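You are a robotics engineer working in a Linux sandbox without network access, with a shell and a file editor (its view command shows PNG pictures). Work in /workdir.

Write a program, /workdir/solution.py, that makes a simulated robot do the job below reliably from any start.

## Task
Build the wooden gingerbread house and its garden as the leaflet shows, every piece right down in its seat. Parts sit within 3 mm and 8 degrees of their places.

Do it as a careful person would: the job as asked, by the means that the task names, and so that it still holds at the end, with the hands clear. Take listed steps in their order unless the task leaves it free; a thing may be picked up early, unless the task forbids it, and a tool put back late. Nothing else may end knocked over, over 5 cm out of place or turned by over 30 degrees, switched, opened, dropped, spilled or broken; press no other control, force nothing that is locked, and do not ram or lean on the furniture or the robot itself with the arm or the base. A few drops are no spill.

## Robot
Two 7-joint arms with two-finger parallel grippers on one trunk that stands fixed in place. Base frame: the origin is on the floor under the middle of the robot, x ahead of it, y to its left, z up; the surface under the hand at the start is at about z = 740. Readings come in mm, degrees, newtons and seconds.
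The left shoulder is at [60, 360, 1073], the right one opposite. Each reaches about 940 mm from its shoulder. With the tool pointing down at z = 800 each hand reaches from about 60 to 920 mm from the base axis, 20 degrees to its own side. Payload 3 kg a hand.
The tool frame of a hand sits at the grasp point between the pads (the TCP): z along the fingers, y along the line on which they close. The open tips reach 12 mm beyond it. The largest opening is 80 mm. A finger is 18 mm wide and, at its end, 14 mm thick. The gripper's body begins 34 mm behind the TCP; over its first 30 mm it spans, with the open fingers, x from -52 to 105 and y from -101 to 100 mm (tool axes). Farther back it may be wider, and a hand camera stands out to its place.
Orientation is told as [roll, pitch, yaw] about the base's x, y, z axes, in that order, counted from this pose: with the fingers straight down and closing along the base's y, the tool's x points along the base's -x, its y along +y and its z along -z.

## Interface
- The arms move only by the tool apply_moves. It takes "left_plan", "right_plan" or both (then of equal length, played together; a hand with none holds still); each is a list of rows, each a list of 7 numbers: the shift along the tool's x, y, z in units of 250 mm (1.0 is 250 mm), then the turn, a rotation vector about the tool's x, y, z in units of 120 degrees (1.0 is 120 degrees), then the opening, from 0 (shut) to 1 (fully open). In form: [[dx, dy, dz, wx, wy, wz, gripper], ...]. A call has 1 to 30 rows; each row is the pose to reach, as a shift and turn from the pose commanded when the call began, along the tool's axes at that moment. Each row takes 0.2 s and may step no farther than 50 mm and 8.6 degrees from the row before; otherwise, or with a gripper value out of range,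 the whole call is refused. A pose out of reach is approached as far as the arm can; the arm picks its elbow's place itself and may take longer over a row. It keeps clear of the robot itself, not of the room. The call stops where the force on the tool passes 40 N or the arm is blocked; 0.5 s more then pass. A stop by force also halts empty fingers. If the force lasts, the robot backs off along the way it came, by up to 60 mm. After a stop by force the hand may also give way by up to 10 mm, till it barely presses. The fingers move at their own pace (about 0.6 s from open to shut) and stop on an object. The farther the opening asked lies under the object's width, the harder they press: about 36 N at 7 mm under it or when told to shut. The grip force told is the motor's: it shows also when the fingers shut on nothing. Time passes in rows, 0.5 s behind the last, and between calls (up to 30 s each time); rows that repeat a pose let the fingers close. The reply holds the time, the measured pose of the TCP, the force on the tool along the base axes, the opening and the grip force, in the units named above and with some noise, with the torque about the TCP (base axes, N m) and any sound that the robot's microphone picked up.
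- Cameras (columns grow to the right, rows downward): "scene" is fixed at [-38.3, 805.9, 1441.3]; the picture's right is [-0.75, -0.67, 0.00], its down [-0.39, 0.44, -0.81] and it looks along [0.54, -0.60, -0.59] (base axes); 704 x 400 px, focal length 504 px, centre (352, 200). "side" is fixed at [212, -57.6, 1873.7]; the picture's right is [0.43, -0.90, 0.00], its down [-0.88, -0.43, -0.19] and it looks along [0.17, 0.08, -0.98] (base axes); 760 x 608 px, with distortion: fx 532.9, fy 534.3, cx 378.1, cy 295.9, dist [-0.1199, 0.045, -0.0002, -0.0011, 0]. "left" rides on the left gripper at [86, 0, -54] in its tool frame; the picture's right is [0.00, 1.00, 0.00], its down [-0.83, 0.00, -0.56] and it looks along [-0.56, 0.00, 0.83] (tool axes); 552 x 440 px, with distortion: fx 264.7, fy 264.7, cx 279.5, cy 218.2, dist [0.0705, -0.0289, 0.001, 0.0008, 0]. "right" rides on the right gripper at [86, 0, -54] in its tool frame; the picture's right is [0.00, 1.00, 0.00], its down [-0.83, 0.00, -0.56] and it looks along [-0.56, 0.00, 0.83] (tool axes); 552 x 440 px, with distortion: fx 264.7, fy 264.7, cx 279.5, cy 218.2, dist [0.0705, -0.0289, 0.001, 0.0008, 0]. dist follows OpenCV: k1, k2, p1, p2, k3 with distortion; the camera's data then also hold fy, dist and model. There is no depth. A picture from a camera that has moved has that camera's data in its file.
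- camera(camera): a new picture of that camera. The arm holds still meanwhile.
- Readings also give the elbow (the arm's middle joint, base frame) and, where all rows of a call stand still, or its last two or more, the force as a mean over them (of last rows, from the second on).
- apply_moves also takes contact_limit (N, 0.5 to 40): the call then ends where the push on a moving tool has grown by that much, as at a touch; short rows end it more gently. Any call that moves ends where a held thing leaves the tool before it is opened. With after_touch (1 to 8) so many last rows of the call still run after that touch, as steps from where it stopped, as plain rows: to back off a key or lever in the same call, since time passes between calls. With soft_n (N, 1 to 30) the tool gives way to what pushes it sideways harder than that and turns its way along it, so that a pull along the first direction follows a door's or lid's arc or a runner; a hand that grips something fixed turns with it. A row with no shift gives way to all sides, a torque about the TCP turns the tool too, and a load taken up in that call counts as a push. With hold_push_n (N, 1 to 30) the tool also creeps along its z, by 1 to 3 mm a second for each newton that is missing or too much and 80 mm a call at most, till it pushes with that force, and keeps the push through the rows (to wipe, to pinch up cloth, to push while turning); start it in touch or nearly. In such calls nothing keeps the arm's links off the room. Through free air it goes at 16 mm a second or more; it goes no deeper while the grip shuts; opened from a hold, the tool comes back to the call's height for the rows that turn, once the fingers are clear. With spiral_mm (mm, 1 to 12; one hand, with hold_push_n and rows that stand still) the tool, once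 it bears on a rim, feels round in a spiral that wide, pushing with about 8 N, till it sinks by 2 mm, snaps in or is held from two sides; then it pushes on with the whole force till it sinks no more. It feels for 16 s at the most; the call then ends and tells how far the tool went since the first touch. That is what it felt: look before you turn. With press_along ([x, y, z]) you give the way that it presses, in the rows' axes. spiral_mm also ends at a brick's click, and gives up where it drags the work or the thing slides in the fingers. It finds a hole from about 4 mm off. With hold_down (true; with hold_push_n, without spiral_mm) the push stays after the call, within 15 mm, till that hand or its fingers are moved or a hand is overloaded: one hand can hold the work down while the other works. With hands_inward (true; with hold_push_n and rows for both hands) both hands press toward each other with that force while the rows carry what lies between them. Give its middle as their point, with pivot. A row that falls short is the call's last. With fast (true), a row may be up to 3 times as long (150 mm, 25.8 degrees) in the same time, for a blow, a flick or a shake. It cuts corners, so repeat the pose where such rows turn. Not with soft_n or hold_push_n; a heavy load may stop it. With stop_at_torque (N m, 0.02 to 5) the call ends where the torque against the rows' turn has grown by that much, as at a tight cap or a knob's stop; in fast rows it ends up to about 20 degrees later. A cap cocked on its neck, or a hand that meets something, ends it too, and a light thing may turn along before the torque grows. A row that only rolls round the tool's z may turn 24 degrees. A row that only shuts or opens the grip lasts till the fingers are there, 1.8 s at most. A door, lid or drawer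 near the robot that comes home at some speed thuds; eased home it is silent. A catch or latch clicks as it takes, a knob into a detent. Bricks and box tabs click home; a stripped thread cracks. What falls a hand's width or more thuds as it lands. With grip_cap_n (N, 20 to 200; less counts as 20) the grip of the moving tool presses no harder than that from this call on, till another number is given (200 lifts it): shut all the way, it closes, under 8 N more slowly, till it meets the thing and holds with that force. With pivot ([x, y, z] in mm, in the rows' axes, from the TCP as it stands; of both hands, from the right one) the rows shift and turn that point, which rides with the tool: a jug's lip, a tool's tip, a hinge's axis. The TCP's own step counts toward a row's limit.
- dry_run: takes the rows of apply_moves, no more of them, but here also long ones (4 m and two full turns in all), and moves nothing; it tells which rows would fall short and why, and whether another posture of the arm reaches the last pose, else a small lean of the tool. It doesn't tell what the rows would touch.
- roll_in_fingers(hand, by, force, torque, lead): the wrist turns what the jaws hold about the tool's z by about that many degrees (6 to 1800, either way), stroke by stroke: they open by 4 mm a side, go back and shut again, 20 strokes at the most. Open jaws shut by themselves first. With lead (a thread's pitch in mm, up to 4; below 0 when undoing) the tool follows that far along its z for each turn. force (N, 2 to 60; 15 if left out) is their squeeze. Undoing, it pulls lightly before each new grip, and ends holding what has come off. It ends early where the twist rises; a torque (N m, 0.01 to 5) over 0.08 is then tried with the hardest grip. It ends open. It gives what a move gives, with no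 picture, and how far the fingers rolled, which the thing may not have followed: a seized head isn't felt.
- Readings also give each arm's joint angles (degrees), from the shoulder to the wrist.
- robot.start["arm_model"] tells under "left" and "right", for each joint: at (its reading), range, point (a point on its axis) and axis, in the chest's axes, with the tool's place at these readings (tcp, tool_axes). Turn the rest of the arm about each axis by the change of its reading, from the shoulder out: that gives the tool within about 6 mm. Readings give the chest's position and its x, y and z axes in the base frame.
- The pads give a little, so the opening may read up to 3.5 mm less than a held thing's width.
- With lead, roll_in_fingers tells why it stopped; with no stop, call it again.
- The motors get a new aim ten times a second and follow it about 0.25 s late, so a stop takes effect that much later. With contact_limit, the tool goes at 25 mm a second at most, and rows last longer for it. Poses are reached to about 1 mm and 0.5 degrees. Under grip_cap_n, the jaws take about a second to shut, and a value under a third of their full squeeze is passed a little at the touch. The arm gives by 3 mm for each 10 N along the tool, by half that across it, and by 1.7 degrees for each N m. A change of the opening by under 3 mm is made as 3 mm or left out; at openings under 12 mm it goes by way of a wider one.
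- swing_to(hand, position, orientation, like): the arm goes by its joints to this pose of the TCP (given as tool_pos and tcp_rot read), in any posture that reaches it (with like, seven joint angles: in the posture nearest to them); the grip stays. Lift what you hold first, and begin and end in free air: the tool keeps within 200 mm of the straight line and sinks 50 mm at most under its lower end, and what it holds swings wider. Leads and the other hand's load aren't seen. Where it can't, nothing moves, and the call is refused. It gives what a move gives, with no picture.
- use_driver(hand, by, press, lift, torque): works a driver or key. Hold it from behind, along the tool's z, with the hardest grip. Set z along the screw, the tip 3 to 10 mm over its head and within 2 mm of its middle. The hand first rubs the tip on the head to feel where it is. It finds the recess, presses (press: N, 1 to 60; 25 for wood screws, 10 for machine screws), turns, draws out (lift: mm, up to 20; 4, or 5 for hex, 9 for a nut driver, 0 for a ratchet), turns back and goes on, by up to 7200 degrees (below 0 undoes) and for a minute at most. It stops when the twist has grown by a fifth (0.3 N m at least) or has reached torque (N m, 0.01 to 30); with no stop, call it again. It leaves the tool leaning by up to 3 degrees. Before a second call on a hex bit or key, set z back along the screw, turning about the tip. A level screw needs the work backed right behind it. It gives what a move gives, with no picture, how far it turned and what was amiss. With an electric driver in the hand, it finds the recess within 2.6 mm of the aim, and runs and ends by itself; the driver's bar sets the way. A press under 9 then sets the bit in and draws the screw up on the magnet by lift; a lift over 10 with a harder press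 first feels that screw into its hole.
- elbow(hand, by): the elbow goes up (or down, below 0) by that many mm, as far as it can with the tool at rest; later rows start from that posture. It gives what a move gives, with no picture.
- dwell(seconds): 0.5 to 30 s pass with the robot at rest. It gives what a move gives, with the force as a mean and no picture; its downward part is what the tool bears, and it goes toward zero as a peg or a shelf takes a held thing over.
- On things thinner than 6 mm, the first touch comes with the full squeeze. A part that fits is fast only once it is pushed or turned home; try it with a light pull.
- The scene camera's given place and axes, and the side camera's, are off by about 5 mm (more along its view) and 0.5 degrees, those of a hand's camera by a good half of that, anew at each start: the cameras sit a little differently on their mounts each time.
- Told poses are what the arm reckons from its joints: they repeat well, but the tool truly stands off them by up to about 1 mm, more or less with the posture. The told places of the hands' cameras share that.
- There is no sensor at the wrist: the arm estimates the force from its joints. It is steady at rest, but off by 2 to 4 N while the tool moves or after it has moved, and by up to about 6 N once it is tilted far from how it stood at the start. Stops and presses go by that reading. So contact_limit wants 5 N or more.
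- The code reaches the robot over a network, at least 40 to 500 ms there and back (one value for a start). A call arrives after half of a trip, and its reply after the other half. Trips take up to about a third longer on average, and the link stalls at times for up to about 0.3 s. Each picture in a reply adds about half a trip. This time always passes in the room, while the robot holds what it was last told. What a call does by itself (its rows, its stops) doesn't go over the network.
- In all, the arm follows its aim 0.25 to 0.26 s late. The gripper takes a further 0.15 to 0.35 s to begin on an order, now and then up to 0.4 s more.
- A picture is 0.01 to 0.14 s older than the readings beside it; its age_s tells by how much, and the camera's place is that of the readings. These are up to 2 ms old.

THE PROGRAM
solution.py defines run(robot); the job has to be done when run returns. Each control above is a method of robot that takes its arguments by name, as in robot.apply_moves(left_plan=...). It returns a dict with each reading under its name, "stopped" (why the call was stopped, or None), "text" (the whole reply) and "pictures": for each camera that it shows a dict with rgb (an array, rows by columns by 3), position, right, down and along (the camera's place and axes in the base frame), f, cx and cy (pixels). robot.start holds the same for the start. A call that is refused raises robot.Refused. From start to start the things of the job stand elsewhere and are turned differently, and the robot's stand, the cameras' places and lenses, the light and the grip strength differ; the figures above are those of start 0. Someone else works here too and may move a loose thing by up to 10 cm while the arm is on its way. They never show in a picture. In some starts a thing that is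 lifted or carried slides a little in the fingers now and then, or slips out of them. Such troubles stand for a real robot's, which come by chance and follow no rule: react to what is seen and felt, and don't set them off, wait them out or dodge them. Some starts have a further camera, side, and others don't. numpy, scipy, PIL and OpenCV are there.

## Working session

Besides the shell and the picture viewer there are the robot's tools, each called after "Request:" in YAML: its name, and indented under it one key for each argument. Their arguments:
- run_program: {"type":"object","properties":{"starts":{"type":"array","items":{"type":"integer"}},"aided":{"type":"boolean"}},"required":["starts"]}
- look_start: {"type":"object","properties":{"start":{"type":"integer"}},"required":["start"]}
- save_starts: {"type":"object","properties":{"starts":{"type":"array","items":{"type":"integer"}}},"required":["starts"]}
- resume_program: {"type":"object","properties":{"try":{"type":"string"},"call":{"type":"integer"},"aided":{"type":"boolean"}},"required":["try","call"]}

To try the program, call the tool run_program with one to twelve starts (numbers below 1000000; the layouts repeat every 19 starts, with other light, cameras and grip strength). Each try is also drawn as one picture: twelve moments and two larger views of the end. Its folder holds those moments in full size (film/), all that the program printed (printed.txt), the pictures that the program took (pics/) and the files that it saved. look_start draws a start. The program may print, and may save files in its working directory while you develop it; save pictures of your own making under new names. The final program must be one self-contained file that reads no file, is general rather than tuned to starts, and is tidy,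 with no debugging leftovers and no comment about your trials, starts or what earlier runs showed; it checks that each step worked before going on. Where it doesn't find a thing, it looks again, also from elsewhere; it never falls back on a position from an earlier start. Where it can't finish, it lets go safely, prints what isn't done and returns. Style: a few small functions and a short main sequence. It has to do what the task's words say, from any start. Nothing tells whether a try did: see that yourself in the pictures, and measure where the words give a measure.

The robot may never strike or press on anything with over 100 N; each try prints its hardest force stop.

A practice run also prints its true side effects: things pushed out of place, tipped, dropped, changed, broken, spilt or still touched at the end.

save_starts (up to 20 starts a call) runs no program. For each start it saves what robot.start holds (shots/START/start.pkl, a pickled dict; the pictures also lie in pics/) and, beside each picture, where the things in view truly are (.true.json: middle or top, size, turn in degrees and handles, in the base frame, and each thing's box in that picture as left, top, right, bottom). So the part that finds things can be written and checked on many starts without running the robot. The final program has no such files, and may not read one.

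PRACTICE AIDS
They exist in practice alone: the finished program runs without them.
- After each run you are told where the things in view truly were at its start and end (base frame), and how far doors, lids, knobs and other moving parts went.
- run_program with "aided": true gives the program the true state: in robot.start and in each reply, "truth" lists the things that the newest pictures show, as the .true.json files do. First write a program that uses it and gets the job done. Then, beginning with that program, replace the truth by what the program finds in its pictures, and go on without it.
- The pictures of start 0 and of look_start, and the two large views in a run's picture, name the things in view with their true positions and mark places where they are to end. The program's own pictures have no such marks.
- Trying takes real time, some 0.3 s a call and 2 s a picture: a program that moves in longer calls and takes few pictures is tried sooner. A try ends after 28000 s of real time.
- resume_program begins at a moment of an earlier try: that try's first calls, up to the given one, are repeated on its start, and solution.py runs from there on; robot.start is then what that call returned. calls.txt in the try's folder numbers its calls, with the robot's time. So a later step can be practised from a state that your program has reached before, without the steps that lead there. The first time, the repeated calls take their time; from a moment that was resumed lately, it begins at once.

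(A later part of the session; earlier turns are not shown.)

```bash
cd /workdir/dev; cat p4*.py; cat p5*.py
```

```text
# ---------------------------------------------------------------- the arms

class Chain:
    """The joints of an arm, for telling beforehand what it can reach."""

    def __init__(self, model, chest):
        self.at, self.limits = np.array(model['at']), np.array(model['range'])
        self.points, self.axes = apply(chest, np.array(model['point'])), unit(np.array(model['axis']) @ chest[:3, :3].T)
        self.tool = chest @ pose(model['tcp'], Rotation.from_matrix(np.transpose(model['tool_axes'])).as_matrix())
        self.limits[3, 0] = 30          # beyond this the elbow turns over

    def forward(self, joints):
        """The tool's poses at many sets of joint angles, and their Jacobians."""
        frames, lines = np.tile(pose(), (len(joints), 1, 1)), []
        for point, axis, angles in zip(self.points, self.axes, (joints - self.at).T):
            lines.append((frames[:, :3, :3] @ point + frames[:, :3, 3], frames[:, :3, :3] @ axis))
            step = np.tile(pose(), (len(joints), 1, 1))
            step[:, :3, :3] = Rotation.from_rotvec(angles[:, None] * axis, degrees=True).as_matrix()
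            step[:, :3, 3] = point - step[:, :3, :3] @ point
            frames = frames @ step
        frames = frames @ self.tool
        return frames, np.stack([np.c_[np.radians(np.cross(axis, frames[:, :3, 3] - point)), 4 * axis]
                                 for point, axis in lines], axis=2)

    def solve(self, targets):
        """Joint angles for many poses, and how many degrees each set keeps from the limits (below 0: out of reach)."""
        joints, margins = self._descend(targets, 0)
        tight = np.flatnonzero(margins < 10)
        if len(tight):
            others, room = self._descend(targets[tight], 55)
            better = room > margins[tight] + 3
            joints[tight[better]], margins[tight[better]] = others[better], room[better]
        return joints, margins

    def _descend(self, targets, swing):
        """Solves with the elbow up and swung out by about that angle."""
        bearing = np.degrees(np.arctan2(*(targets[:, :2, 3] - self.points[0, :2]).T[::-1]))
        yaw = np.degrees(np.arctan2(-targets[:, 0, 1], targets[:, 1, 1]))
        easy = np.tile([0.7 * swing, 25 + 0.3 * swing, -swing, 100, 0.4 * swing, 55, 0], (len(targets), 1))
        easy[:, 0] += self.axes[0, 2] * bearing
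        easy[:, 6] = (-self.axes[0, 2] * (yaw - bearing) + 225) % 360 - 225
        joints = easy.copy()
        for pull in np.r_[np.full(18, 0.2), np.zeros(8)]:
            frames, jacobians = self.forward(joints)
            turns = Rotation.from_matrix(targets[:, :3, :3] @ frames[:, :3, :3].transpose(0, 2, 1)).as_rotvec(degrees=True)
            errors = np.c_[targets[:, :3, 3] - frames[:, :3, 3], 4 * turns]
            roomy = np.clip(joints, self.limits[:, 0] + 25, self.limits[:, 1] - 25)
            drift = pull * ((easy - joints) * [0, 0, 0.6, 0, 0.2, 0, 0] + 3 * (roomy - joints))
            rest = errors - dot(jacobians, drift[:, None])
            gains = np.linalg.solve(jacobians @ jacobians.transpose(0, 2, 1) + 0.2 * np.eye(6), rest[..., None])
            joints = np.clip(joints + np.clip(drift + (gains * jacobians).sum(1), -12, 12), *self.limits.T)
        margins = np.minimum(joints - self.limits[:, 0], self.limits[:, 1] - joints).min(1)
        return joints, np.where(np.linalg.norm(errors, axis=1) < 1, margins, -1)


def interpolated(poses, step):
    """Poses along these, at most step mm and 7.5 degrees apart, without the first."""
    result = []
    for start, end in zip(poses, poses[1:]):
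        six = twist(inverse(start) @ end)
        count = int(max(np.linalg.norm(six[:3]) / step, np.linalg.norm(six[3:]) / 7.5)) + 1
        result += [start @ untwist(six * (k + 1) / count) for k in range(count)]
    return result


class Hand:
    """One arm with its gripper and its camera."""

    def __init__(self, robot, side):
        self.robot, self.side, self.sign = robot, side, 1 if side == 'left' else -1
        chest = pose(robot.start['chest position'], np.transpose(robot.start['chest axes']))
        self.chain = Chain(robot.start['arm_model'][side], chest)
        self.mount, self.tint, self.offset, self.bias = MOUNT, np.zeros(2), pose(), pose()
        self.opening, self.load = OPEN, None
        self.read(robot.start)

    def read(self, reply):
        rotation = Rotation.from_euler('xyz', reply[self.side + '_tcp_rot'], degrees=True).as_matrix()
        self.reading = pose(reply[self.side + '_tool_pos'], rotation) @ DOWN
        self.width, self.joints = reply[self.side + '_width'], np.array(reply[self.side + '_joint angles'])
        if self.load and (self.width < 2 or 'left the tool' in (reply['stopped'] or '')):
            raise Trouble(f'the {self.load.kind} slipped out of the fingers')
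        return not reply['stopped'] and 'out of reach' not in reply['text']

    @property
    def frame(self):
        return self.offset @ self.reading @ self.bias

    def look(self):
        view = View(self.robot.camera(camera=self.side)['pictures'][self.side], self)
        self.bias = inverse(self.offset @ self.reading) @ view.tool
        return view

    def plan(self, poses):
        rows = [np.zeros(6)]
        for target in poses:
            row = twist(inverse(self.frame) @ target)
            row[3:] = min(row[3:], row[3:] - 360 * unit(row[3:]), key=lambda turns: np.linalg.norm(turns - rows[-1][3:]))
            rows.append(row)
        return {self.side + '_plan': [[*map(float, row / (250, 250, 250, 120, 120, 120)), self.opening / OPEN] for row in rows[1:]]}

    def reaches(self, poses):
        return 'fall short' not in self.robot.dry_run(**self.plan(poses))['text']

    def move(self, *poses, step=40, rest=0, **options):
        """Goes through the poses and stays for some rows; tells whether nothing stopped it."""
        poses = interpolated([self.frame, *poses], step) + [poses[-1]] * rest
        return all(self.read(self.robot.apply_moves(**self.plan(poses[k:k + 22]), **options))
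                   for k in range(0, len(poses), 22))

    def settle(self, target, point=np.zeros(3)):
        """Corrects the pose till that point of the tool frame is where it should be."""
        for _ in range(4):
            error = inverse(self.frame) @ target
            if np.linalg.norm((apply(error, point) - point) @ self.frame[:2, :3].T) < 0.3 and np.abs(twist(error)).max() < 0.9:
                return
            self.move(target, step=10)

    def relax(self):
        """Brings the arm back to its easy posture, with the hand where it is."""
        easy = self.chain.solve(self.frame[None])[0][0]
        if np.abs(self.joints - easy).max() > 25:
            angles = Rotation.from_matrix((self.reading @ DOWN)[:3, :3]).as_euler('xyz', degrees=True)
            self.read(self.robot.swing_to(hand=self.side, position=self.reading[:3, 3].tolist(),
                                          orientation=angles.tolist(), like=easy.tolist()))

    def set_opening(self, opening):
        self.opening = opening
        self.move(self.frame, rest=1)

    def slide(self, vector, step, limit):
        """Shifts the hand, till the force on it grows by the limit; tells whether it went all the way."""
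        return self.move(shift(*vector) @ self.frame, step=step, contact_limit=limit)


# ---------------------------------------------------------------- things, grips and free ways

class Thing:
    """A deck, a part or a place for a part, with its pose relative to whatever carries it."""

    def __init__(self, kind, local, carrier=None, depth=0.0):
        self.kind, self.shape, self.local, self.carrier = kind, SHAPES[kind], local, carrier
        self.depth = depth          # of a place: how far a part sinks into it
        self.place = None           # of a part: the place that it is in

    @property
    def frame(self):
        return self.carrier.frame @ self.local if self.carrier else self.local

    @property
    def middle(self):
        return apply(self.frame, self.shape.middle)

    def put(self, frame, carrier):
        self.carrier, self.local = carrier, inverse(carrier.frame) @ frame if carrier else frame

    @property
    def way_out(self):
        """The direction in which a part leaves this place, or the place that it is in."""
        return (self.place or self).frame[:3, 2] if (self.place or self).depth else Z


def nearest_twin(kind, frame, reference):
    """Of the poses in which a part looks the same, the one that is turned least from the reference."""
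    return max((frame @ twin for twin in SYMMETRIES[kind]), key=lambda twin: np.trace(twin[:3, :3].T @ reference[:3, :3]))


Grip = collections.namedtuple('Grip', 'frame width cost')       # the tool's pose in the part's frame
Way = collections.namedtuple('Way', 'cost twin')                # the twin turns the part's frame for a grip
Leg = collections.namedtuple('Leg', 'cost hand grip pick_twin place place_twin')
SPARE = 12.0                    # by which the fingers open wider than a part


def grips(width, z, yaw=0, x=0, tilts=range(-50, 51, 10), floor=-99, aside=0, cost=0.0):
    """Grips at one point of a part, leaning about the line on which the fingers close.

    The tips stay above the floor; aside moves the point toward the hand, for a part that lies.
    """
    result = []
    for tilt in tilts:
        tips = 12 * np.cos(np.radians(tilt)) + 9.3 * abs(np.sin(np.radians(tilt)))
        point = shift(x + aside * np.sign(tilt), 0, max(z, floor + 1.5 + tips))
        result.append(Grip(turn(Z, yaw) @ point @ turn(Y, tilt) @ DOWN, width, cost + (x / 20) ** 2 + (aside > 0)))
    return result


STEEP = [sign * tilt for sign in (-1, 1) for tilt in (30, 35, 40, 45, 50, 55, 60, 90)]
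GRIPS = {
    'post': grips(20, 59) + grips(20, 55, tilts=STEEP, aside=6.5),
    'wall': sum((grips(6, 81, x=x, tilts=(-35, -25, -15, 0, 15, 25, 35)) for x in (-26, -13, 0, 13, 26)), []),
    'gable': sum((grips(6, 108 - abs(x) / 6, x=x, tilts=range(-40, 41, 10)) for x in (-24, 0, 24)), []),
    'beam': sum((grips(14, 13, 90, x, range(-40, 41, 10)) for x in (-20, 0, 20)), []),
    'roof': sum((grips(18, 0, yaw, tilts=(-30, -15, 0, 15, 30), floor=6, cost=yaw % 90 / 200) for yaw in range(0, 180, 30)), []),
    'chimney': grips(24, 30) + grips(24, 34, tilts=STEEP, aside=5),
    'lollipop': grips(10, 67) + grips(34, 70, 90, tilts=STEEP, aside=11.5),
    'gumdrop': grips(18, 0, tilts=range(-55, 56, 5), floor=0) + grips(18, 13, tilts=STEEP, aside=7.5),
    'fence': grips(56, 18, 90) + grips(6, 22, cost=0.5) + grips(56, 22, 90, tilts=STEEP, aside=13.5)}


@functools.cache
def fingers(opening):
    return Solids([apply(frame, hull.points) for frame in finger_frames(opening) for hull in FINGER.hulls])


class Room:
    """What a hand has to keep clear of."""

    def __init__(self, things):
        self.cloud = np.concatenate([np.zeros((1, 3))] + [apply(t.frame, t.shape.cloud) for t in things]).T.astype(np.float32)
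        self.flats = [(t.shape, inverse(t.frame)) for t in things if t.kind in FIXTURES]

    def clearance(self, solids, frame, enough=16):
        corners = apply(frame, solids.corners)
        low, high = corners.min(0) - enough, corners.max(0) + enough
        near = self.cloud[:, ((self.cloud > low[:, None]) & (self.cloud < high[:, None])).all(0)].T
        near = apply(inverse(frame), near)
        near = near[((near > solids.corners.min(0) - enough) & (near < solids.corners.max(0) + enough)).all(1)]
        return min(corners[:, 2].min() - TABLE_Z, solids.distances(near).min(initial=enough),
                   *[shape.distances(apply(to_shape, corners)).min() for shape, to_shape in self.flats])

    def crowding(self, tool, width, way_out):
        """The cost of coming to this pose and leaving it with open fingers; infinite where the hand would touch."""
        palm, tips = 12, 4
        for height in (0, 10, 25, 45, 70, 100):
            frame = shift(*height * way_out) @ tool
            palm = min(palm, self.clearance(PALM, frame, palm))
            tips = min(tips, self.clearance(fingers(width + SPARE), frame, tips))
            if palm < 2.5 or tips < 0.7:
                return np.inf
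        return ((12 - palm) / 4) ** 2 + ((4 - tips) / 2) ** 2


def ways_to_hold(hands, place, things):
    """For each hand and grip that can hold a part at this place, the best way to do so."""
    room, twins, result = Room([*things, place]), SYMMETRIES[place.kind], {}
    cases = [(number, twin, place.frame @ twin @ grip.frame) for number, grip in enumerate(GRIPS[place.kind]) for twin in twins]
    cases = [case for case in cases if case[2][2, 2] < -0.46 and abs(case[2][2, 1]) < 0.6]
    if not cases:
        return result
    tools = np.array([tool for _, _, tool in cases])
    leans = np.degrees(np.arccos(np.minimum(-tools[:, 2, 2], 1)))
    crowding = functools.cache(lambda k: room.crowding(tools[k], GRIPS[place.kind][cases[k][0]].width, place.way_out))
    for hand in hands:
        margins = np.minimum(*[hand.chain.solve(shift(*height * place.way_out) @ tools)[1] for height in (0, 80)])
        costs = (leans / 30) ** 2 + (np.maximum(20 - margins, 0) / 9) ** 2
        for k in sorted(np.flatnonzero(margins > 2), key=costs.item):
            number, twin, _ = cases[k]
            best = result.get((hand, number), Way(np.inf, None))
            if costs[k] < best.cost and costs[k] + crowding(k) < best.cost:
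                result[hand, number] = Way(costs[k] + crowding(k), twin)
    return result


def legs_between(kind, here, place, there, onward):
    """The legs that one hand can do with one grip, with the cost of going on from the place added."""
    return [Leg(way.cost + there[hand, number].cost + GRIPS[kind][number].cost + onward,
                hand, GRIPS[kind][number], way.twin, place, there[hand, number].twin)
            for (hand, number), way in here.items() if (hand, number) in there]


def sweep(hand, joints, end, count):
    """Poses from these joint angles to the end, along which every joint turns the direct way."""
    poses = hand.chain.forward(np.linspace(joints, hand.chain.solve(end[None])[0][0], count))[0]
    poses[-1] = end
    return poses


def route(hand, room, end):
    """Poses that lead the hand up, across at the lowest clear height, and down to the end."""
    six = twist(inverse(hand.frame) @ end)
    across = sweep(hand, hand.joints, end, int(max(np.linalg.norm(six[:3]) / 33, np.linalg.norm(six[3:]) / 6.5)) + 2)
    across[0] = hand.frame
    heights = np.linspace(hand.frame[2, 3], end[2, 3], len(across))
    movers = [(PALM, pose()), (fingers(round(max(hand.width, hand.opening))), pose())]
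    movers += [(hand.load.shape, hand.load.local)] if hand.load else []
    for floor in np.arange(heights.min(), 1160, 12):
        across[:, 2, 3] = np.maximum(heights, floor)
        if all(room.clearance(solids, frame @ local) >= 15 for frame in across for solids, local in movers):
            break
    return [*across, end]


def viewpoint(point, distance, yaw, pitch):
    """The tool's pose at which its camera looks at the point."""
    tool = turn(Z, yaw) @ turn(Y, pitch) @ DOWN
    return shift(*(point - apply(tool @ MOUNT, distance * Z))) @ tool
```

```bash
cd /workdir/dev; cat p6*.py
```

```text
# ---------------------------------------------------------------- keeping track of the table

SURVEY = [(510, 60, 0, 22), (660, 130, -20, 25), (630, 420, 0, 30), (430, 280, 0, 30), (500, 520, 0, 22)]   # x, y, yaw, pitch
AROUND = [(300, -80, 30), (260, -130, 25), (280, -40, 5), (280, 60, 30), (250, 30, 40), (250, 0, 10)]   # distance, yaw, pitch
DEPTHS = {'post': 12, 'wall': 70, 'gable': 70, 'beam': 8, 'roof': 9.5, 'chimney': 11, 'lollipop': 12, 'gumdrop': 12, 'fence': 12}
LEVEL = [3, 3, 0.6, 0.1, 0.1, 3]        # how far a thing that stands on the table may be off
SEATED = [0.6, 0.6, 0.6, 0.7, 0.7, 2]   # the same for a part in its place


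class Site:
    """The two hands and all that is known to be on the table."""

    def __init__(self, robot):
        self.hands = [Hand(robot, side) for side in ('left', 'right')]
        self.things, self.decks, self.bounds = [], {}, None
        self.seats, self.stores = [], []        # the places on the board, and those on the tray and the rack

    def around(self, *without):
        """The things, less these and what they carry."""
        return [t for t in self.things if t not in without and t.carrier not in without]

    def solids(self, *without):
        return [(t.shape, t.frame) for t in self.around(*without)]

    def part_in(self, place):
        return next((t for t in self.things if t.place is place), None)

    def travel(self, hand, end):
        """Brings the hand to a pose, with the other one out of the way."""
        self.make_room(hand)
        self.go(hand, end)

    def make_room(self, hand):
        for other in self.hands:
            if other is not hand:
                self.park(other)

    def go(self, hand, end):
        if not hand.move(*route(hand, Room(self.around(hand.load or hand)), end)):
            raise Trouble(f'the {hand.side} hand was stopped on its way')

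    def park(self, hand):
        end = shift(400, 540 * hand.sign, 1080) @ DOWN
        if np.linalg.norm(hand.frame[:3, 3] - end[:3, 3]) > 20:
            self.go(hand, end)
            hand.relax()

    def look_from(self, hand, tools):
        """Takes a picture from each of these poses that the hand can take up freely."""
        room, views = Room(self.things), []
        for tool, margin in zip(tools, hand.chain.solve(np.array(tools))[1]):
            if margin > 5 and min(room.clearance(solids, tool, 40) for solids in (PALM, fingers(OPEN))) >= 30:
                hand.opening = OPEN
                self.travel(hand, tool)
                views.append(hand.look())
        return views

    def overview(self, hand, offset=(0, 0)):
        return self.look_from(hand, [viewpoint((x + offset[0], y * hand.sign + offset[1], TABLE_Z), 400, yaw * hand.sign, pitch)
                                     for x, y, yaw, pitch in SURVEY])

    def circle_views(self, hand, point, count=len(AROUND)):
        return self.look_from(hand, [viewpoint(point, distance, yaw * hand.sign, pitch) for distance, yaw, pitch in AROUND[:count]])

    def level_at(self, points):
        """The height of the table or the deck under each point."""
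        levels = np.full(len(points), TABLE_Z)
        for deck in self.decks.values():
            local = apply(inverse(deck.frame), points) * (1, 1, 0) - 0.5 * Z
            levels[deck.shape.distances(local)[:, 0] < 0] = TABLE_Z + DECK
        return levels

    def search(self, kind, shape, views, without=(), near=None, reach=140):
        """The likeliest pose in which the views show such a thing, or None."""
        others = self.around(*without)
        clear = [view.clear([(t.shape, t.frame) for t in others if kind in FIXTURES or t.kind not in STOCK]) for view in views]
        frames = []
        for level in (TABLE_Z, TABLE_Z + DECK)[:1 if kind in FIXTURES else 2]:
            tried = np.concatenate([guesses(shape, shift(z=level) @ rest, view, usable, int(2500 / len(views) ** 0.5))
                                    for view, usable in zip(views, clear) for rest in RESTS[kind]])
            middles = tried[:, :3, :3] @ shape.middle + tried[:, :3, 3]
            keep = ((middles[:, :2] > self.bounds[0] - 30) & (middles[:, :2] < self.bounds[1] + 30)).all(1)
            keep &= kind in FIXTURES or self.level_at(middles) == level
            keep &= near is None or np.linalg.norm(middles - near, axis=1) < reach
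            frames += list(tried[keep & (kind != 'leaflet' or tried[:, 0, 1] > 0.8)])
        if not frames:
            return None
        frames, _ = climb(shape, np.array(frames), views, clear, [2 + shape.radius / 12] * 2 + [0, 0, 0, 5])
        frames = [*frames[:6], *([frames[0] @ turn(Z, 180)] if kind in STOCK else [])]
        fits = [fit(shape, frame, views, LEVEL, others=self.solids(*without)) for frame in frames]
        scores = likeness(shape, np.array([frame for frame, _ in fits]), views, clear) * [share for _, share in fits]
        note('search', kind, [(apply(f, shape.middle).round(), round(f[2, 2], 1), round(s, 2), round(c, 2)) for (f, s), c in zip(fits, scores)][:4], views=views, show=[(shape, fits[scores.argmax()][0])])  #D
        return fits[scores.argmax()][0] if scores.max() > 0.3 else None

    def survey(self):
        """Finds the decks and the leaflet, gauges both cameras on the board, and finds the loose parts."""
        views = {hand: self.overview(hand) for hand in self.hands}
        for hand in self.hands:
            find_pads(hand, views[hand])
        self.bounds = table_bounds(sum(views.values(), []))
        for kind in FIXTURES:
            self.add_fixture(kind, sum(views.values(), []))
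        self.gauge_cameras(views)
        seen = sum(views.values(), [])
        for deck in self.decks.values():
            self.follow(deck, seen)
        for kind in ('roof', 'beam', 'chimney', 'gumdrop'):
            for _ in SEATS[kind]:
                self.discover(kind, seen)

    def add_fixture(self, kind, views):
        shape = Assembly([(SHAPES[name], seat) for name, seat in [(kind, pose()), *STOCK.get(kind, [])]])
        frame = self.search(kind, shape, views)
        if frame is None:
            frame = self.search(kind, shape, sum((self.overview(hand, (-60, 0)) for hand in self.hands), []))
        if frame is None:
            raise Trouble(f'the {kind} is not to be found')
        thing = Thing(kind, frame)
        self.things.append(thing)
        if kind not in STOCK:
            return
        self.decks[kind] = thing
        for name, seats in {'board': SEATS, 'tray': TRAY_SEATS, 'rack': RACK_SEATS}[kind].items():
            for seat in seats:
                place = Thing(name, seat, thing, 13 if kind == 'rack' else DEPTHS[name])
                (self.seats if kind == 'board' else self.stores).append(place)
                if any(seat is stocked for _, stocked in STOCK[kind]):
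                    self.things.append(Thing(name, seat, thing))
                    self.things[-1].place = place

    def gauge_cameras(self, views):
        """Finds where each camera sits on its hand, and shifts each arm's frame so that both agree on the board."""
        board, found = self.decks['board'], {}
        for hand in self.hands[::-1]:
            views[hand] += self.circle_views(hand, board.middle)
            found[hand] = calibrate(hand, views[hand], board.shape, levelled(board.frame))
            board.local = levelled(found[hand])
        for hand in self.hands:
            hand.offset = shift(*(board.frame - found[hand])[:3, 3])
            for view in views[hand]:
                view.tool = hand.offset @ view.tool
            note('mount', hand.side, twist(hand.mount @ inverse(MOUNT)), hand.offset[:3, 3], hand.tint)  #D

    def discover(self, kind, views, near=None, reach=140):
        """Adds a loose part that the views show and that is not known yet."""
        frame = self.search(kind, SHAPES[kind], views, near=near, reach=reach)
        if frame is not None:
            self.things.append(Thing(kind, frame))
            return self.things[-1]

    def find(self, kind, near):
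        """Looks for a part around the point where it was last seen, and then all over the table."""
        for hand in sorted(self.hands, key=lambda hand: -hand.sign * near[1]) if near is not None else []:
            views = self.circle_views(hand, near * (1, 1, 0) + TABLE_Z * Z)
            if views and self.discover(kind, views, near, 350):
                return self.things[-1]
        for offset in ((0, 0), (90, 60), (-70, -60)):
            if self.discover(kind, sum((self.overview(hand, offset) for hand in self.hands), [])):
                return self.things[-1]
        raise Trouble(f'a {kind} is not to be found')

    def follow(self, deck, views, *without):
        """Measures a deck anew, together with the parts in it."""
        whole = Assembly([(deck.shape, pose())] + [(t.shape, t.local) for t in self.around(*without) if t.carrier is deck])
        others = self.solids(deck)
        frame, share = fit(whole, levelled(deck.frame), views, LEVEL, others=others)
        note('follow', deck.kind, twist(inverse(deck.frame) @ frame), share, views=views, show=[(whole, frame)], others=others)  #D
        if share < 0.4:
            found = self.search(deck.kind, whole, views, [deck], deck.middle)
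            frame, share = max([(frame, share)] + ([] if found is None else [fit(whole, found, views, LEVEL, others=others)]),
                               key=lambda result: result[1])
        if share < 0.3:
            raise Trouble(f'the {deck.kind} is not where it was')
        deck.local = frame

    def refit(self, part, views, spread):
        """Measures a part anew; gives the share of its edges that were found."""
        frame, share = fit(part.shape, part.frame, views, spread, others=self.solids(part))
        note('refit', part.kind, twist(inverse(part.frame) @ frame), share, views=views, show=[(part.shape, frame)], others=self.solids(part))  #D
        if share > 0.3:
            part.put(frame, part.carrier)
        return share

    def locate(self, part, views):
        """Measures a part before it is gripped; forgets it if it is gone."""
        if part.place and part.carrier:
            self.follow(part.carrier, views)
            share = self.refit(part, views, SEATED)
        else:
            frame = self.search(part.kind, part.shape, views, [part], part.middle) if len(views) == 1 else part.frame
            if frame is not None:
                part.local = nearest_twin(part.kind, frame, part.frame)
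            share = self.refit(part, views, LEVEL)
        if share < 0.35:
            self.things.remove(part)
            raise Trouble(f'the {part.kind} is not where it was')


def levelled(frame):
    return shift(*frame[:2, 3], TABLE_Z + DECK) @ turn(Z, np.degrees(np.arctan2(frame[1, 0], frame[0, 0])))


# ---------------------------------------------------------------- moving one part

def spare_holes(site, part, goal):
    """Empty holes in which the part can stand on its way, held a little above their bottom."""
    kinds = ('chimney', 'lollipop') if part.kind in ('chimney', 'lollipop') else (part.kind,)
    holes = [place for place in site.stores + site.seats
             if place.kind in kinds and place.local[2, 3] <= 0 and place is not goal and not site.part_in(place)]
    return [place if place.kind == part.kind else Thing(part.kind, place.local, place.carrier, DEPTHS[part.kind]) for place in holes]


def spare_spots(site, part):
    """Free spots of the table on which a loose part can rest as it does now."""
    if part.place and part.place.depth or part.shape.resting(-Z)[2, 3] > 8 and part.frame[2, 2] > 0.9:
        return []
    room, spots = Room(site.around(part)), []
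    lowest = apply(part.frame, part.shape.corners)[:, 2].min()
    for x, y in RANDOM.uniform(site.bounds[0] + (50, 0), site.bounds[1], (400, 2)):
        frame = shift(x, y, TABLE_Z - lowest) @ turn(Z, RANDOM.uniform(0, 360)) @ shift(*-part.middle[:2]) @ part.frame
        corners = apply(frame, part.shape.corners)[:, :2]
        if len(spots) < 14 and x < 640 and abs(y) < 450 and corners[:, 0].min() > site.bounds[0, 0] + 25:
            if room.clearance(part.shape, shift(z=15) @ frame, 15) >= 14:
                spots.append(Thing(part.kind, frame))
    return spots


def plan(site, part, goal):
    """The first leg of the easiest way to the goal, by way of a spare hole or spot where that is needed."""
    others = site.around(part)
    start, reached, legs = ways_to_hold(site.hands, part, others), [], []
    for number, places in enumerate(([goal], spare_holes(site, part, goal), spare_spots(site, part))):
        for place in places:
            ways = ways_to_hold(site.hands, place, others)
            onward = min([leg.cost + 6 for step in reached for leg in legs_between(part.kind, ways, *step)], default=np.inf)
            reached.append((place, ways, 0 if place is goal else onward))
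            legs += [leg for leg in legs_between(part.kind, start, *reached[-1]) if leg.cost < np.inf]
        legs.sort(key=lambda leg: leg.cost)
        least = min((way.cost for way in reached[0][1].values()), default=0)
        while legs and legs[0].cost < least + (9, 18, np.inf)[number]:
            leg = legs.pop(0)
            site.make_room(leg.hand)
            if in_reach(part, leg):
                return leg
    raise Trouble(f'no grip brings the {part.kind} to its place')


def in_reach(part, leg):
    hand, poses, joints = leg.hand, [], leg.hand.joints
    for place, twin in ((part, leg.pick_twin), (leg.place, leg.place_twin)):
        tool = place.frame @ twin @ leg.grip.frame
        above = shift(*80 * place.way_out) @ tool
        poses += [*sweep(hand, joints, above, 6)[1:], tool, above]
        joints = hand.chain.solve(above[None])[0][0]
    return hand.reaches(poses)


def pick(site, part, leg):
    """Grips the part and lifts it clear; tells False if it had moved, so that the plan no longer fits."""
    hand, grip, views = leg.hand, leg.grip, []
    part.put(part.frame @ leg.pick_twin, part.carrier)
    planned, hand.opening = part.frame, grip.width + SPARE
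    for height in (80, 36):
        tool = shift(*height * part.way_out) @ part.frame @ grip.frame
        site.travel(hand, tool) if height == 80 else hand.move(tool, step=20)
        views.append(hand.look())
        site.locate(part, views)
        if np.abs(twist(inverse(planned) @ part.frame)).max() > 6:
            return False
    tool, way_out, depth = part.frame @ grip.frame, part.way_out, part.place.depth if part.place else 0
    if not hand.move(shift(*4 * way_out) @ tool, step=6, contact_limit=12) or not hand.move(tool, step=2, contact_limit=12):
        raise Trouble(f'the fingers met something at the {part.kind}')
    hand.settle(tool)
    hand.set_opening(0)
    note('gripped', part.kind, hand.width, twist(inverse(tool) @ hand.frame))  #D
    if abs(hand.width + 1 - grip.width) > 3:
        hand.set_opening(grip.width + SPARE)
        raise Trouble(f'the fingers missed the {part.kind}')
    error = twist(inverse(hand.frame) @ part.frame @ grip.frame) * (1, 0, 1, *((0, 1, 0) if part.kind != 'roof' else (1, 1, 1)))
    part.put(hand.frame @ untwist(error) @ inverse(grip.frame), hand)
    part.place, hand.load = None, part
    if not hand.slide((depth + 6) * way_out, 4, 20):
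        raise Trouble(f'the {part.kind} does not come loose')
    hand.move(shift(*20 * way_out) @ hand.frame, step=10)
    return True


def check_load(site, hand, view):
    """Measures how the part lies in the fingers, where it may have slid."""
    part, others = hand.load, site.solids(hand.load)
    play = 2.0 if part.kind == 'roof' else 0.25
    frame, share = fit(part.shape, part.frame, [view], [0.4, 0.15, 0.4, play, max(play, 0.4), play], view.tool, others, (2, 2, 1.5, 1.5))
    loose = [5, 0.15, 5, play, 7, play]
    starts = view.tool @ jittered((inverse(view.tool) @ part.frame)[None], apply(inverse(part.local), np.zeros(3)), loose, 1500)
    starts, _ = climb(part.shape, starts, [view], [view.clear([])], [0.5] * 6, 6)
    slid, slid_share = max((fit(part.shape, part.frame, [view], loose, view.tool, others, (3, 2, 2, 1.5, 1.5), start)
                            for start in [frame, *starts[:3]]), key=lambda result: result[1])
    note('load', part.kind, twist(inverse(view.tool) @ frame @ inverse(part.local)), share, twist(inverse(view.tool) @ slid @ inverse(part.local)), slid_share, views=[view], show=[(part.shape, slid if slid_share > share + 0.12 else frame)], others=others)  #D
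    part.put(slid if slid_share > share + 0.12 else frame, hand)


def seat_pose(site, place):
    """Where a part has to go: the beam, the roof and the chimney follow the parts that bear them."""
    bearers = bearers_of(site, place)
    if not bearers:
        return place.frame
    offsets = [apply(part.frame, np.array([0, 0, 120.0 * (part.kind == 'gable')]))
               - apply(part.place.frame, np.array([0, 0, 120.0 * (part.kind == 'gable')])) for part in bearers]
    middle = shift(*np.mean(offsets, axis=0)[:2])
    if len(bearers) == 1:
        return middle @ place.frame
    line = bearers[0].place.middle - bearers[1].place.middle
    yaw = np.degrees(np.cross(line, offsets[0] - offsets[1])[2] / (line @ line))
    centre = (bearers[0].place.middle + bearers[1].place.middle) / 2
    return middle @ shift(*centre) @ turn(Z, yaw) @ shift(*-centre) @ place.frame


def bearers_of(site, place):
    kind = {'beam': 'gable', 'roof': 'gable', 'chimney': 'beam'}.get(place.kind) if place in site.seats else None
    return [site.part_in(seat) for seat in site.seats if seat.kind == kind]


def sight(site, hand, place):
    """Measures the held part and the place that it goes to, in one picture."""
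    view = hand.look()
    check_load(site, hand, view)
    if place.carrier:
        site.follow(place.carrier, [view])
    for bearer in bearers_of(site, place):
        site.refit(bearer, [view], SEATED)


def insert(site, hand, place, twin):
    """Lowers the held part into the place; tells whether it went right down."""
    part, axis = hand.load, place.way_out

    def aim(height, aside=(0, 0, 0)):
        return shift(*(height * axis + aside)) @ seat_pose(site, place) @ twin @ inverse(part.local)

    def height():
        return (part.frame - seat_pose(site, place))[:3, 3] @ axis

    site.travel(hand, aim(place.depth + 55))
    sight(site, hand, place)
    for along, across in ((0, 0), (0, 0), (1, 0), (-1, 0), (0, 1), (0, -1), (2.2, 0), (-2.2, 0)):
        hand.move(aim(place.depth + 12), step=15)
        sight(site, hand, place)
        sideways = unit(np.cross(hand.frame[:3, 1], axis))
        aside = along * sideways + across * np.cross(axis, sideways)
        hand.move(aim(place.depth + 3, aside), step=5)
        hand.settle(aim(place.depth + 3, aside), part.local[:3, 3])
        note('poised', part.kind, twist(inverse(seat_pose(site, place) @ twin) @ part.frame))  #D
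        free = hand.slide(-9 * axis, 1.5, 9) and height() < place.depth - 4.5
        if free and height() > 8:
            free = hand.slide((4 - height()) * axis, 5, 14)
        if free:
            hand.slide((-4 - height()) * axis, 1.5, 8)
        note('pushed', part.kind, free, twist(inverse(seat_pose(site, place) @ twin) @ part.frame))  #D
        if height() < 1.8:
            return True
        hand.slide((place.depth + 4 - height()) * axis, 5, 25)
    return False


def let_go(site, hand, place, twin, grip):
    """Opens the fingers, backs off and checks that the part has stayed in the place."""
    part, hand.load = hand.load, None
    part.put(seat_pose(site, place) @ twin, place.carrier)
    part.place = place
    hand.set_opening(grip.width + SPARE)
    hand.slide(15 * place.way_out, 5, 15)
    hand.move(shift(*45 * place.way_out) @ hand.frame, step=20)
    view = hand.look()
    if place.carrier:
        site.follow(place.carrier, [view], part)
    share = site.refit(part, [view], [0.5, 0.5, 2.5, 1, 1, 2] if place.depth else LEVEL)
    error = twist(inverse(seat_pose(site, place) @ twin) @ part.frame)
    note('left', part.kind, share, error)  #D
    if share < 0.3:
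        site.things.remove(part)
        raise Trouble(f'the {part.kind} did not stay in its place')
    return np.linalg.norm(error[:3]) < 2.5


def recover(site):
    """After trouble, puts down what a hand still holds or notes it as lost, and lifts the hands."""
    for hand in site.hands:
        part, hand.load = hand.load, None
        if part:
            site.things.remove(part)
            if hand.width > 3:
                hand.slide((0, 0, -250), 8, 8)
            hand.set_opening(min(OPEN, hand.width + SPARE + 4))
        if hand.frame[2, 3] < 1000:
            hand.slide((0, 0, 60), 10, 20)


def fill(site, seat):
    """Brings a part into this seat, trying again after trouble."""
    part, last_seen = None, None
    for _ in range(12):
        try:
            if part not in site.things:
                free = [t for t in site.things if t.kind == seat.kind and t.place not in site.seats]
                part = site.find(seat.kind, last_seen) if last_seen is not None or not free else free[0]
            dump_state(site)  #D
            leg = plan(site, part, seat)
            note('LEG', part.kind, leg.hand.side, round(leg.cost, 1), twist(leg.grip.frame @ DOWN), leg.place is seat)  #D
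            if pick(site, part, leg):
                if not insert(site, leg.hand, leg.place, leg.place_twin):
                    raise Trouble(f'the {seat.kind} does not go in')
                if let_go(site, leg.hand, leg.place, leg.place_twin, leg.grip) and leg.place is seat:
                    return
        except Trouble as trouble:
            print(f'Trying again: {trouble}.')
            if 'no grip' in str(trouble): break  #D
            note('TROUBLE', trouble)  #D
            last_seen = part.middle if part else last_seen
            recover(site)
    raise Trouble(f'a {seat.kind} could not be seated')


def run(robot):
    site = Site(robot)
    try:
        if load_state(site): site.survey = lambda: 0  #D
        site.survey()
        for seat in site.seats:
            if site.part_in(seat): continue  #D
            if SKIP and seat.kind in SKIP:  #D
                try: fill(site, seat)  #D
                except Trouble as t: print('SKIPPED', t)  #D
                continue  #D
            fill(site, seat)
        print('The house and its garden are built.')
    except (Trouble, robot.Refused) as trouble:
        missing = [seat.kind for seat in site.seats if not site.part_in(seat)]
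        print(f'Not done: {trouble}. Still to be seated: {", ".join(missing) or "everything"}.')
    for hand in site.hands:
        site.park(hand)
```

```bash
cd /workdir/dev; cat d_debug.py dbg.py ovs.py t13.py t16.py t19.py; ls ../runs ../shots 2>/dev/null; ls ..
```

```text
# ---- debugging harness
import pickle, time, traceback, os
np.set_printoptions(precision=2, suppress=True, linewidth=200, legacy='1.25')
_LOG = []; _STATE = {'n': 0, 't': 0, 'pic': 0}
def note(*a, views=None, show=None, others=()):
    tag = ''
    if views is not None:
        _STATE['n'] += 1; tag = f" #{_STATE['n']}"
        try:
            v = max(views, key=lambda v: len(visible_edges(*show[0], v, others))) if len(views) > 2 else views[-1]
            im = cv2.resize(v.image[:, :, ::-1].astype(np.uint8), None, fx=2, fy=2, interpolation=cv2.INTER_CUBIC)
            for shape, T in show:
                idx = visible_edges(shape, T, v, others)
                if len(idx):
                    px = v.project(apply(inverse(v.camera) @ T, shape.edges[idx])); _, _, _, off, st = match_edges(shape, T, v, idx, 1.5)
                    for p, o, s in zip(px, off, st):
                        cv2.circle(im, (int((p[0] + .5) * 16 - 4), int((p[1] + .5) * 16 - 4)), 7, (0, 255, 0) if abs(o) < 1 and s > .4 else (255, 0, 255), -1, cv2.LINE_AA, 3)
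            cv2.imwrite(f"ov{_STATE['n']:04d}.jpg", im[::-1, ::-1], [1, 88])
        except Exception as e: tag += f' ({e})'
    with open('log.txt', 'a') as f: print(f"{_STATE['t']:.0f}s c{len(_LOG)} p{_STATE['pic']}", *[round(float(x), 2) if isinstance(x, (float, np.floating)) else x for x in a], tag, file=f)
SKIP = ('chimney', 'lollipop', 'gumdrop', 'fence', 'roof')
RESUME = None
def _all(site): return site.things + site.seats + site.stores
def state_of(site):
    everything = _all(site)
    everything += [t.place for t in site.things if t.place and t.place not in everything]
    ix = lambda t: None if t is None else t.side if isinstance(t, Hand) else everything.index(t)
    return dict(n=(len(site.things), len(site.seats), len(site.stores)), bounds=site.bounds,
                things=[(t.kind, t.local, ix(t.carrier), t.depth, ix(t.place)) for t in everything],
                hands=[{k: getattr(h, k) for k in ('mount', 'tint', 'offset', 'bias', 'opening', 'reading', 'width', 'joints')} for h in site.hands])
def dump_state(site): pickle.dump(state_of(site), open(f'state{len(_LOG):04d}.pkl', 'wb'))
def restore(site, st):
    ts = [Thing(k, l, None, d) for k, l, c, d, p in st['things']]
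    for t, (k, l, c, d, p) in zip(ts, st['things']):
        t.carrier = None if c is None else site.hands[c == 'right'] if isinstance(c, str) else ts[c]; t.place = None if p is None else ts[p]
    a, b, c = st['n']; site.things, site.seats, site.stores = ts[:a], ts[a:a + b], ts[a + b:a + b + c]; site.bounds = st['bounds']
    site.decks = {t.kind: t for t in site.things if t.kind in STOCK}
    for h, d in zip(site.hands, st['hands']): vars(h).update(d)
    return site
def load_state(site):
    if RESUME:
        import base64; return restore(site, pickle.loads(base64.b64decode(RESUME)))
class _Spy:
    def __init__(s, robot): s.r = robot; s.start = robot.start; s.Refused = robot.Refused
    def __getattr__(s, name):
        def call(**k):
            r = getattr(s.r, name)(**k); _STATE['t'] = r.get('t', _STATE['t'])
            q = dict(r)
            if name == 'camera':
                _STATE['pic'] += 1
                q['pictures'] = {c: {**p, 'rgb': cv2.imencode('.png', p['rgb'])[1]} for c, p in r['pictures'].items()}
            _LOG.append((name, k, q))
            with open('replies.pkl', 'ab') as f: pickle.dump(_LOG[-1], f)
            _LOG[-1] = None
            if r.get('stopped') and 'as was asked' not in r['stopped'] or 'out of reach' in r['text'] or 'fall short' in r['text']:
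                note('  stop', name, (r.get('stopped') or [l for l in r['text'].split('\n') if 'reach' in l or 'short' in l][0])[:130], *[r.get(x[:-5] + '_ft_force') for x in k if x.endswith('_plan')])
            snd = [l for l in r['text'].split('\n') if 'sound' in l.lower() or 'heard' in l.lower()]
            if snd: note('  sound', snd)
            return r
        return call
_run = run
def run(robot):
    t = time.time(); pickle.dump(robot.start, open('start.pkl', 'wb'))
    try: _run(_Spy(robot))
    except Exception: note(traceback.format_exc()); print(traceback.format_exc()[-600:])
    note('END cpu', time.process_time(), 'wall', time.time() - t)
import pickle,json,sys,time,os
def note(*a,**k): pass
for f in ('p1_geo','p2_models','p3_vision','p4_arm','p5_plan','p6_task'):
    if os.path.exists(f'/workdir/dev/{f}.py'): exec(compile(open(f'/workdir/dev/{f}.py').read(),f'/workdir/dev/{f}.py','exec'))
from mont import mont
np.set_printoptions(precision=2,suppress=True,linewidth=170)
def load(run,n): return pickle.load(open(f'/workdir/runs/{run}/{n}.pkl','rb'))
def truth(i): return json.load(open(f'/workdir/shots/{i%19}/pics/000_scene.true.json'))['things']
def overlay(view,items,sc=3,crop=True,others=(),fingers=True,pad=25):
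    im=cv2.resize(view.image[:,:,::-1].astype(np.uint8),None,fx=sc,fy=sc,interpolation=cv2.INTER_CUBIC); allp=[]
    for shape,T in items:
        idx=visible_edges(shape,T,view,others)
        if not len(idx): continue
        px=view.project(apply(inverse(view.camera)@T,shape.edges[idx])); allp.append(px)
        _,_,_,off,st=match_edges(shape,T,view,idx,1.5)
        for p,o,s in zip(px,off,st):
            cv2.circle(im,(int((p[0]+.5)*sc*8-4),int((p[1]+.5)*sc*8-4)),9 if sc>1.5 else 4,(0,255,0) if abs(o)<1 and s>.4 else (255,0,255),-1,cv2.LINE_AA,3)
    if crop and allp:
        a=np.concatenate(allp); lo=(np.maximum(a.min(0)-pad,0)*sc).astype(int); hi=((a.max(0)+pad)*sc).astype(int); im=im[lo[1]:hi[1],lo[0]:hi[0]]
    return np.ascontiguousarray(im[::-1,::-1])
def fitin(im,w,h):
    s=min(w/im.shape[1],h/im.shape[0],1); return cv2.resize(im,None,fx=s,fy=s,interpolation=cv2.INTER_AREA)
def reading(o,side): return pose(o[side+'_tool_pos'],Rotation.from_euler('xyz',o[side+'_tcp_rot'],degrees=True).as_matrix()@np.diag([-1,1,-1.]))
def tpose(t,z): return shift(t['centre'][0],t['centre'][1],z)@turn(Z,t['yaw'])
def true_decks(i):
    t=truth(i); B=tpose(t[0],758)
    c=np.mean([x['centre'] for x in t[1:5]],0); d=np.subtract(t[4]['centre'],t[1]['centre']); Tr=shift(c[0],c[1],758)@turn(Z,np.degrees(np.arctan2(d[1],d[0])))@shift(y=-35)
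    c=np.mean([x['centre'] for x in t[5:9]],0); d=np.subtract(t[8]['centre'],t[5]['centre']); Rk=shift(c[0],c[1],758)@turn(Z,np.degrees(np.arctan2(d[1],d[0]))-90)
    return B,Tr,Rk

class H:
    def __init__(s,mount=MOUNT,width=80): s.mount=mount; s.width=width; s.tint=np.array([-.165,.205]); s.offset=pose()
def survey_views(i):
    hs={'left':H(),'right':H()}; vs={'left':[],'right':[]}
    for s,p,o in load(f'005_start{i}','survey'): vs[s].append(View(p,hs[s]))
    return hs,vs
def replies(run):
    out=[]
    with open(f'/workdir/runs/{run}/replies.pkl','rb') as f:
        while True:
            try: out.append(pickle.load(f))
            except EOFError: return out
def show_calls(run,a,b):
    for n,(name,k,r) in enumerate(replies(run),1):
        if a<=n<=b:
            s=[x[:-5] for x in k if x.endswith('_plan')] or [k.get('camera',k.get('hand','left'))]; s=s[0]
            rows=k.get(s+'_plan',[])
            print(n,name,s,len(rows),{x:y for x,y in k.items() if not x.endswith('_plan')},'t',r.get('t'),r.get(s+'_tool_pos'),r.get(s+'_tcp_rot'),'F',r.get(s+'_ft_force'),'w',r.get(s+'_width'),r.get(s+'_grip_force'),(r.get('stopped') or '')[:70])

_d=open('/workdir/dev/d_debug.py').read(); exec(_d[_d.index('def _all'):_d.index('def load_state')])
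class Dry:
    def __init__(s,run): s.start=pickle.load(open(f'/workdir/runs/{run}/start.pkl','rb'))
    def dry_run(s,**k): return {'text':''}
def site_at(run,call=None):
    import glob
    f=sorted(glob.glob(f'/workdir/runs/{run}/state*.pkl')); f=f[0] if call is None else [x for x in f if int(x[-8:-4])<=call][-1]
    site=restore(Site(Dry(run)),pickle.load(open(f,'rb'))); site.make_room=lambda h:0; return site
def views_in(run,site,calls):
    R=replies(run); out=[]
    for c in calls:
        name,k,r=R[c-1]; side=k['camera']; h=site.hands[side=='right']
        last=[x[2] for x in R[:c] if x[0] in('apply_moves','swing_to')][-1]; h.load=None; h.read(last)
        p=dict(r['pictures'][side]); p['rgb']=cv2.imdecode(p['rgb'],1); out.append(View(p,h))
    return out
import sys,cv2,numpy as np
run=sys.argv[1]; args=sys.argv[2:]; crop=None
if ',' in args[0]: crop=list(map(int,args[0].split(','))); args=args[1:]
ims=[]
for a in args:
    im=cv2.imread(f'/workdir/runs/{run}/ov{int(a):04d}.jpg')
    if crop: im=im[crop[1]:crop[3],crop[0]:crop[2]]
    im=np.ascontiguousarray(im); cv2.putText(im,a,(5,30),0,1,(0,255,255),2); ims.append(im)
n=len(ims); c=min(n,2 if n in(2,4) else 3)
while len(ims)%c: ims.append(ims[0]*0)
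M=np.vstack([np.hstack(ims[k:k+c]) for k in range(0,len(ims),c)]); s=min(1,1400/M.shape[1],1100/M.shape[0])
cv2.imwrite('/tmp/m.png',cv2.resize(M,None,fx=s,fy=s,interpolation=cv2.INTER_AREA))
from dbg import *
class R:
    def dry_run(s,**k): return {'text':''}
def truth_site(i):
    r=R(); r.start=pickle.load(open(f'../shots/{i}/start.pkl','rb')); site=Site(r); site.make_room=lambda h:0; B,Tr,Rk=true_decks(i); t=truth(i)
    site.bounds=np.array([[t[9]['centre'][0]-60,-600],[1000,600]])
    L=shift(B[0,3]+220,B[1,3],740)@turn(Z,-90)
    for k,f in(('tray',Tr),('rack',Rk),('board',B),('leaflet',L)):
        site.search=lambda *a,**kw:f; site.add_fixture(k,[])
    for k,j,z in(('beam',9,746),('roof',10,746),('roof',11,746),('chimney',12,751),('gumdrop',15,752)):
        f=tpose(t[j],z)
        if t[j]['tilt']>45: f=tpose(t[j],740)@RESTS[k][1]
        site.things.append(Thing(k,f))
    return site
if __name__=='__main__':
  for i in map(int,sys.argv[1:]):
    site=truth_site(i); g=site.things[-1].local; out=[]; t=time.time()
    for seat in site.seats:
        free=[t for t in site.things if t.kind==seat.kind and t.place not in site.seats]
        if not free: site.things.append(Thing('gumdrop',g)); free=site.things[-1:]
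        part=free[0]; s=''; t0=time.time()
        for _ in range(3):
            try: leg=plan(site,part,seat)
            except Trouble: s+='FAIL'; leg=None
            pl=leg.place if leg else seat
            part.put(pl.frame,pl.carrier); part.place=pl
            if leg: s+=f"{leg.hand.side[0]}{leg.cost:.0f}/{np.degrees(np.arcsin(-(turn(Z,0)@leg.grip.frame)[2,0])):.0f}"+('' if pl is seat else '>')
            if pl is seat: break
        out.append(seat.kind[:2]+':'+s+(f'({time.time()-t0:.0f}s)' if time.time()-t0>5 else ''))
    print(i,' '.join(out),round(time.time()-t))
from t13 import *
def advance(site,n):
    g=site.things[-1].local
    for seat in site.seats[:n]:
        free=[t for t in site.things if t.kind==seat.kind and t.place not in site.seats]
        if not free or seat.kind=='gumdrop': site.things.append(Thing('gumdrop',g)); free=site.things[-1:]
        part=free[0]; part.put(seat.frame,seat.carrier); part.place=seat
def explain(site,place,others,top=12):
    room=Room([*others,place]); rows=[]
    cases=[(g,place.frame@tw@g.frame) for g in GRIPS[place.kind] for tw in SYMMETRIES[place.kind]]
    cases=[c for c in cases if c[1][2,2]<-0.46 and abs(c[1][2,1])<.6]
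    T=np.array([c[1] for c in cases]); M=[np.minimum(*[h.chain.solve(shift(*z*place.way_out)@T)[1] for z in (0,80)]) for h in site.hands]
    for k,(g,t) in enumerate(cases):
        p=[room.clearance(PALM,shift(*z*place.way_out)@t) for z in (0,10,25,45,70,100)]; f=[room.clearance(fingers(g.width+SPARE),shift(*z*place.way_out)@t) for z in (0,10,25,45,70,100)]
        rows.append((-min(min(p),12)-3*min(min(f),1.4)+ (1+t[2,2])*8,g.width,Rotation.from_matrix((t@DOWN)[:3,:3]).as_euler('xyz',degrees=True).round(),np.round(p),round(min(f),1),M[0][k].round(),M[1][k].round()))
    for r in sorted(rows,key=lambda r:r[0])[:top]: print(*r[1:])
if __name__=='__main__':
    i,n=int(sys.argv[1]),int(sys.argv[2]); site=truth_site(i); advance(site,n); seat=site.seats[n]
    part=[t for t in site.things if t.kind==seat.kind and t.place not in site.seats][0]
    print('seat',seat.kind); explain(site,seat,site.around(part)); print('part'); explain(site,part,site.around(part),8)
from t16 import *
run,call,kind=sys.argv[1],int(sys.argv[2]),sys.argv[3]
site=site_at(run,call); seat=[s for s in site.seats if s.kind==kind and not site.part_in(s)][0]
for t in site.things:
    if not t.place: print(t.kind,t.middle.round(),round(t.frame[2,2],2),round(np.degrees(np.arctan2(t.frame[1,0],t.frame[0,0]))),end='; ')
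print(site.bounds.round().ravel())
part=[t for t in site.things if t.kind==seat.kind and t.place not in site.seats][0]
print('part',part.middle); explain(site,part,site.around(part),6)
../runs:
002_start0
003_start0
004_start0
005_start0
005_start1
005_start14
005_start16
005_start17
005_start3
005_start5
005_start8
006_start0
006_start16
006_start5
006_start8
007_start0
007_start1
008_start7
009_start1
009_start2
009_start3
009_start4
009_start5
009_start6

../shots:
0
1
10
11
12
13
14
15
16
17
18
2
3
4
5
6
7
8
9
dev
pics
runs
shots
solution.py
start0
```

View /workdir/start0/pics/000_side.png

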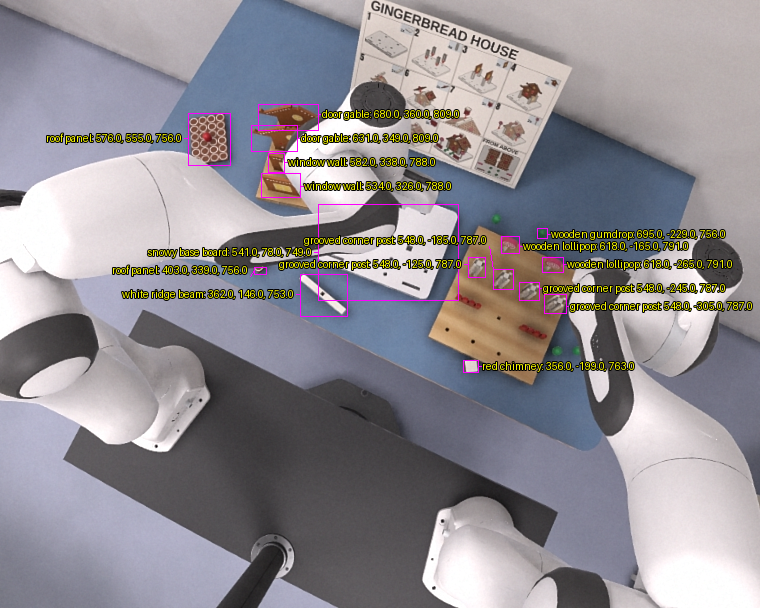

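```bash
cd /workdir/runs; ls 009_start4 | head -30; ls 009_start4/film; tail -5 009_start1/log.txt | cut -c1-200; cat 009_start1/printed.txt | tail; du -sh /workdir/runs; df -h /workdir | tail -1; free -m; nproc
```

```text
calls.txt
film
film.png
log.txt
ov0001.jpg
ov0002.jpg
ov0003.jpg
ov0004.jpg
ov0005.jpg
ov0006.jpg
ov0007.jpg
ov0008.jpg
ov0009.jpg
ov0010.jpg
ov0011.jpg
ov0012.jpg
ov0013.jpg
ov0014.jpg
ov0015.jpg
ov0016.jpg
ov0017.jpg
ov0018.jpg
ov0019.jpg
ov0020.jpg
ov0021.jpg
ov0022.jpg
ov0023.jpg
ov0024.jpg
ov0025.jpg
ov0026.jpg
00_0s.png
01_22s.png
02_81s.png
03_133s.png
04_189s.png
05_236s.png
06_332s.png
07_409s.png
08_565s.png
09_705s.png
10_943s.png
11_1025s.png
102s c42 p19 mount left [ 3.   -3.14 -3.96  0.1  -0.09  0.38] [0.   0.   0.97] [-0.17  0.22] 
102s c42 p19 mount right [-1.99  1.25 -0.04  0.08  0.04  0.08] [-1.42 -0.59 -0.95] [-0.2   0.18] 
102s c42 p19 follow tray [ 1.57 -0.91 -0.85 -0.1  -0.06  0.01] 0.83  #5
102s c42 p19 follow rack [ 2.03  1.29  0.7   0.08 -0.07 -0.02] 0.82  #6
102s c42 p19 follow board [ 0.03  0.01 -0.04 -0.09 -0.01 -0.  ] 0.94  #7
787M	/workdir/runs
/dev/vda        252G  3.3G   78G   4% /
               total        used        free      shared  buff/cache   available
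Mem:            3984         331        3686          13         182        3653
Swap:              0           0           0
2
```

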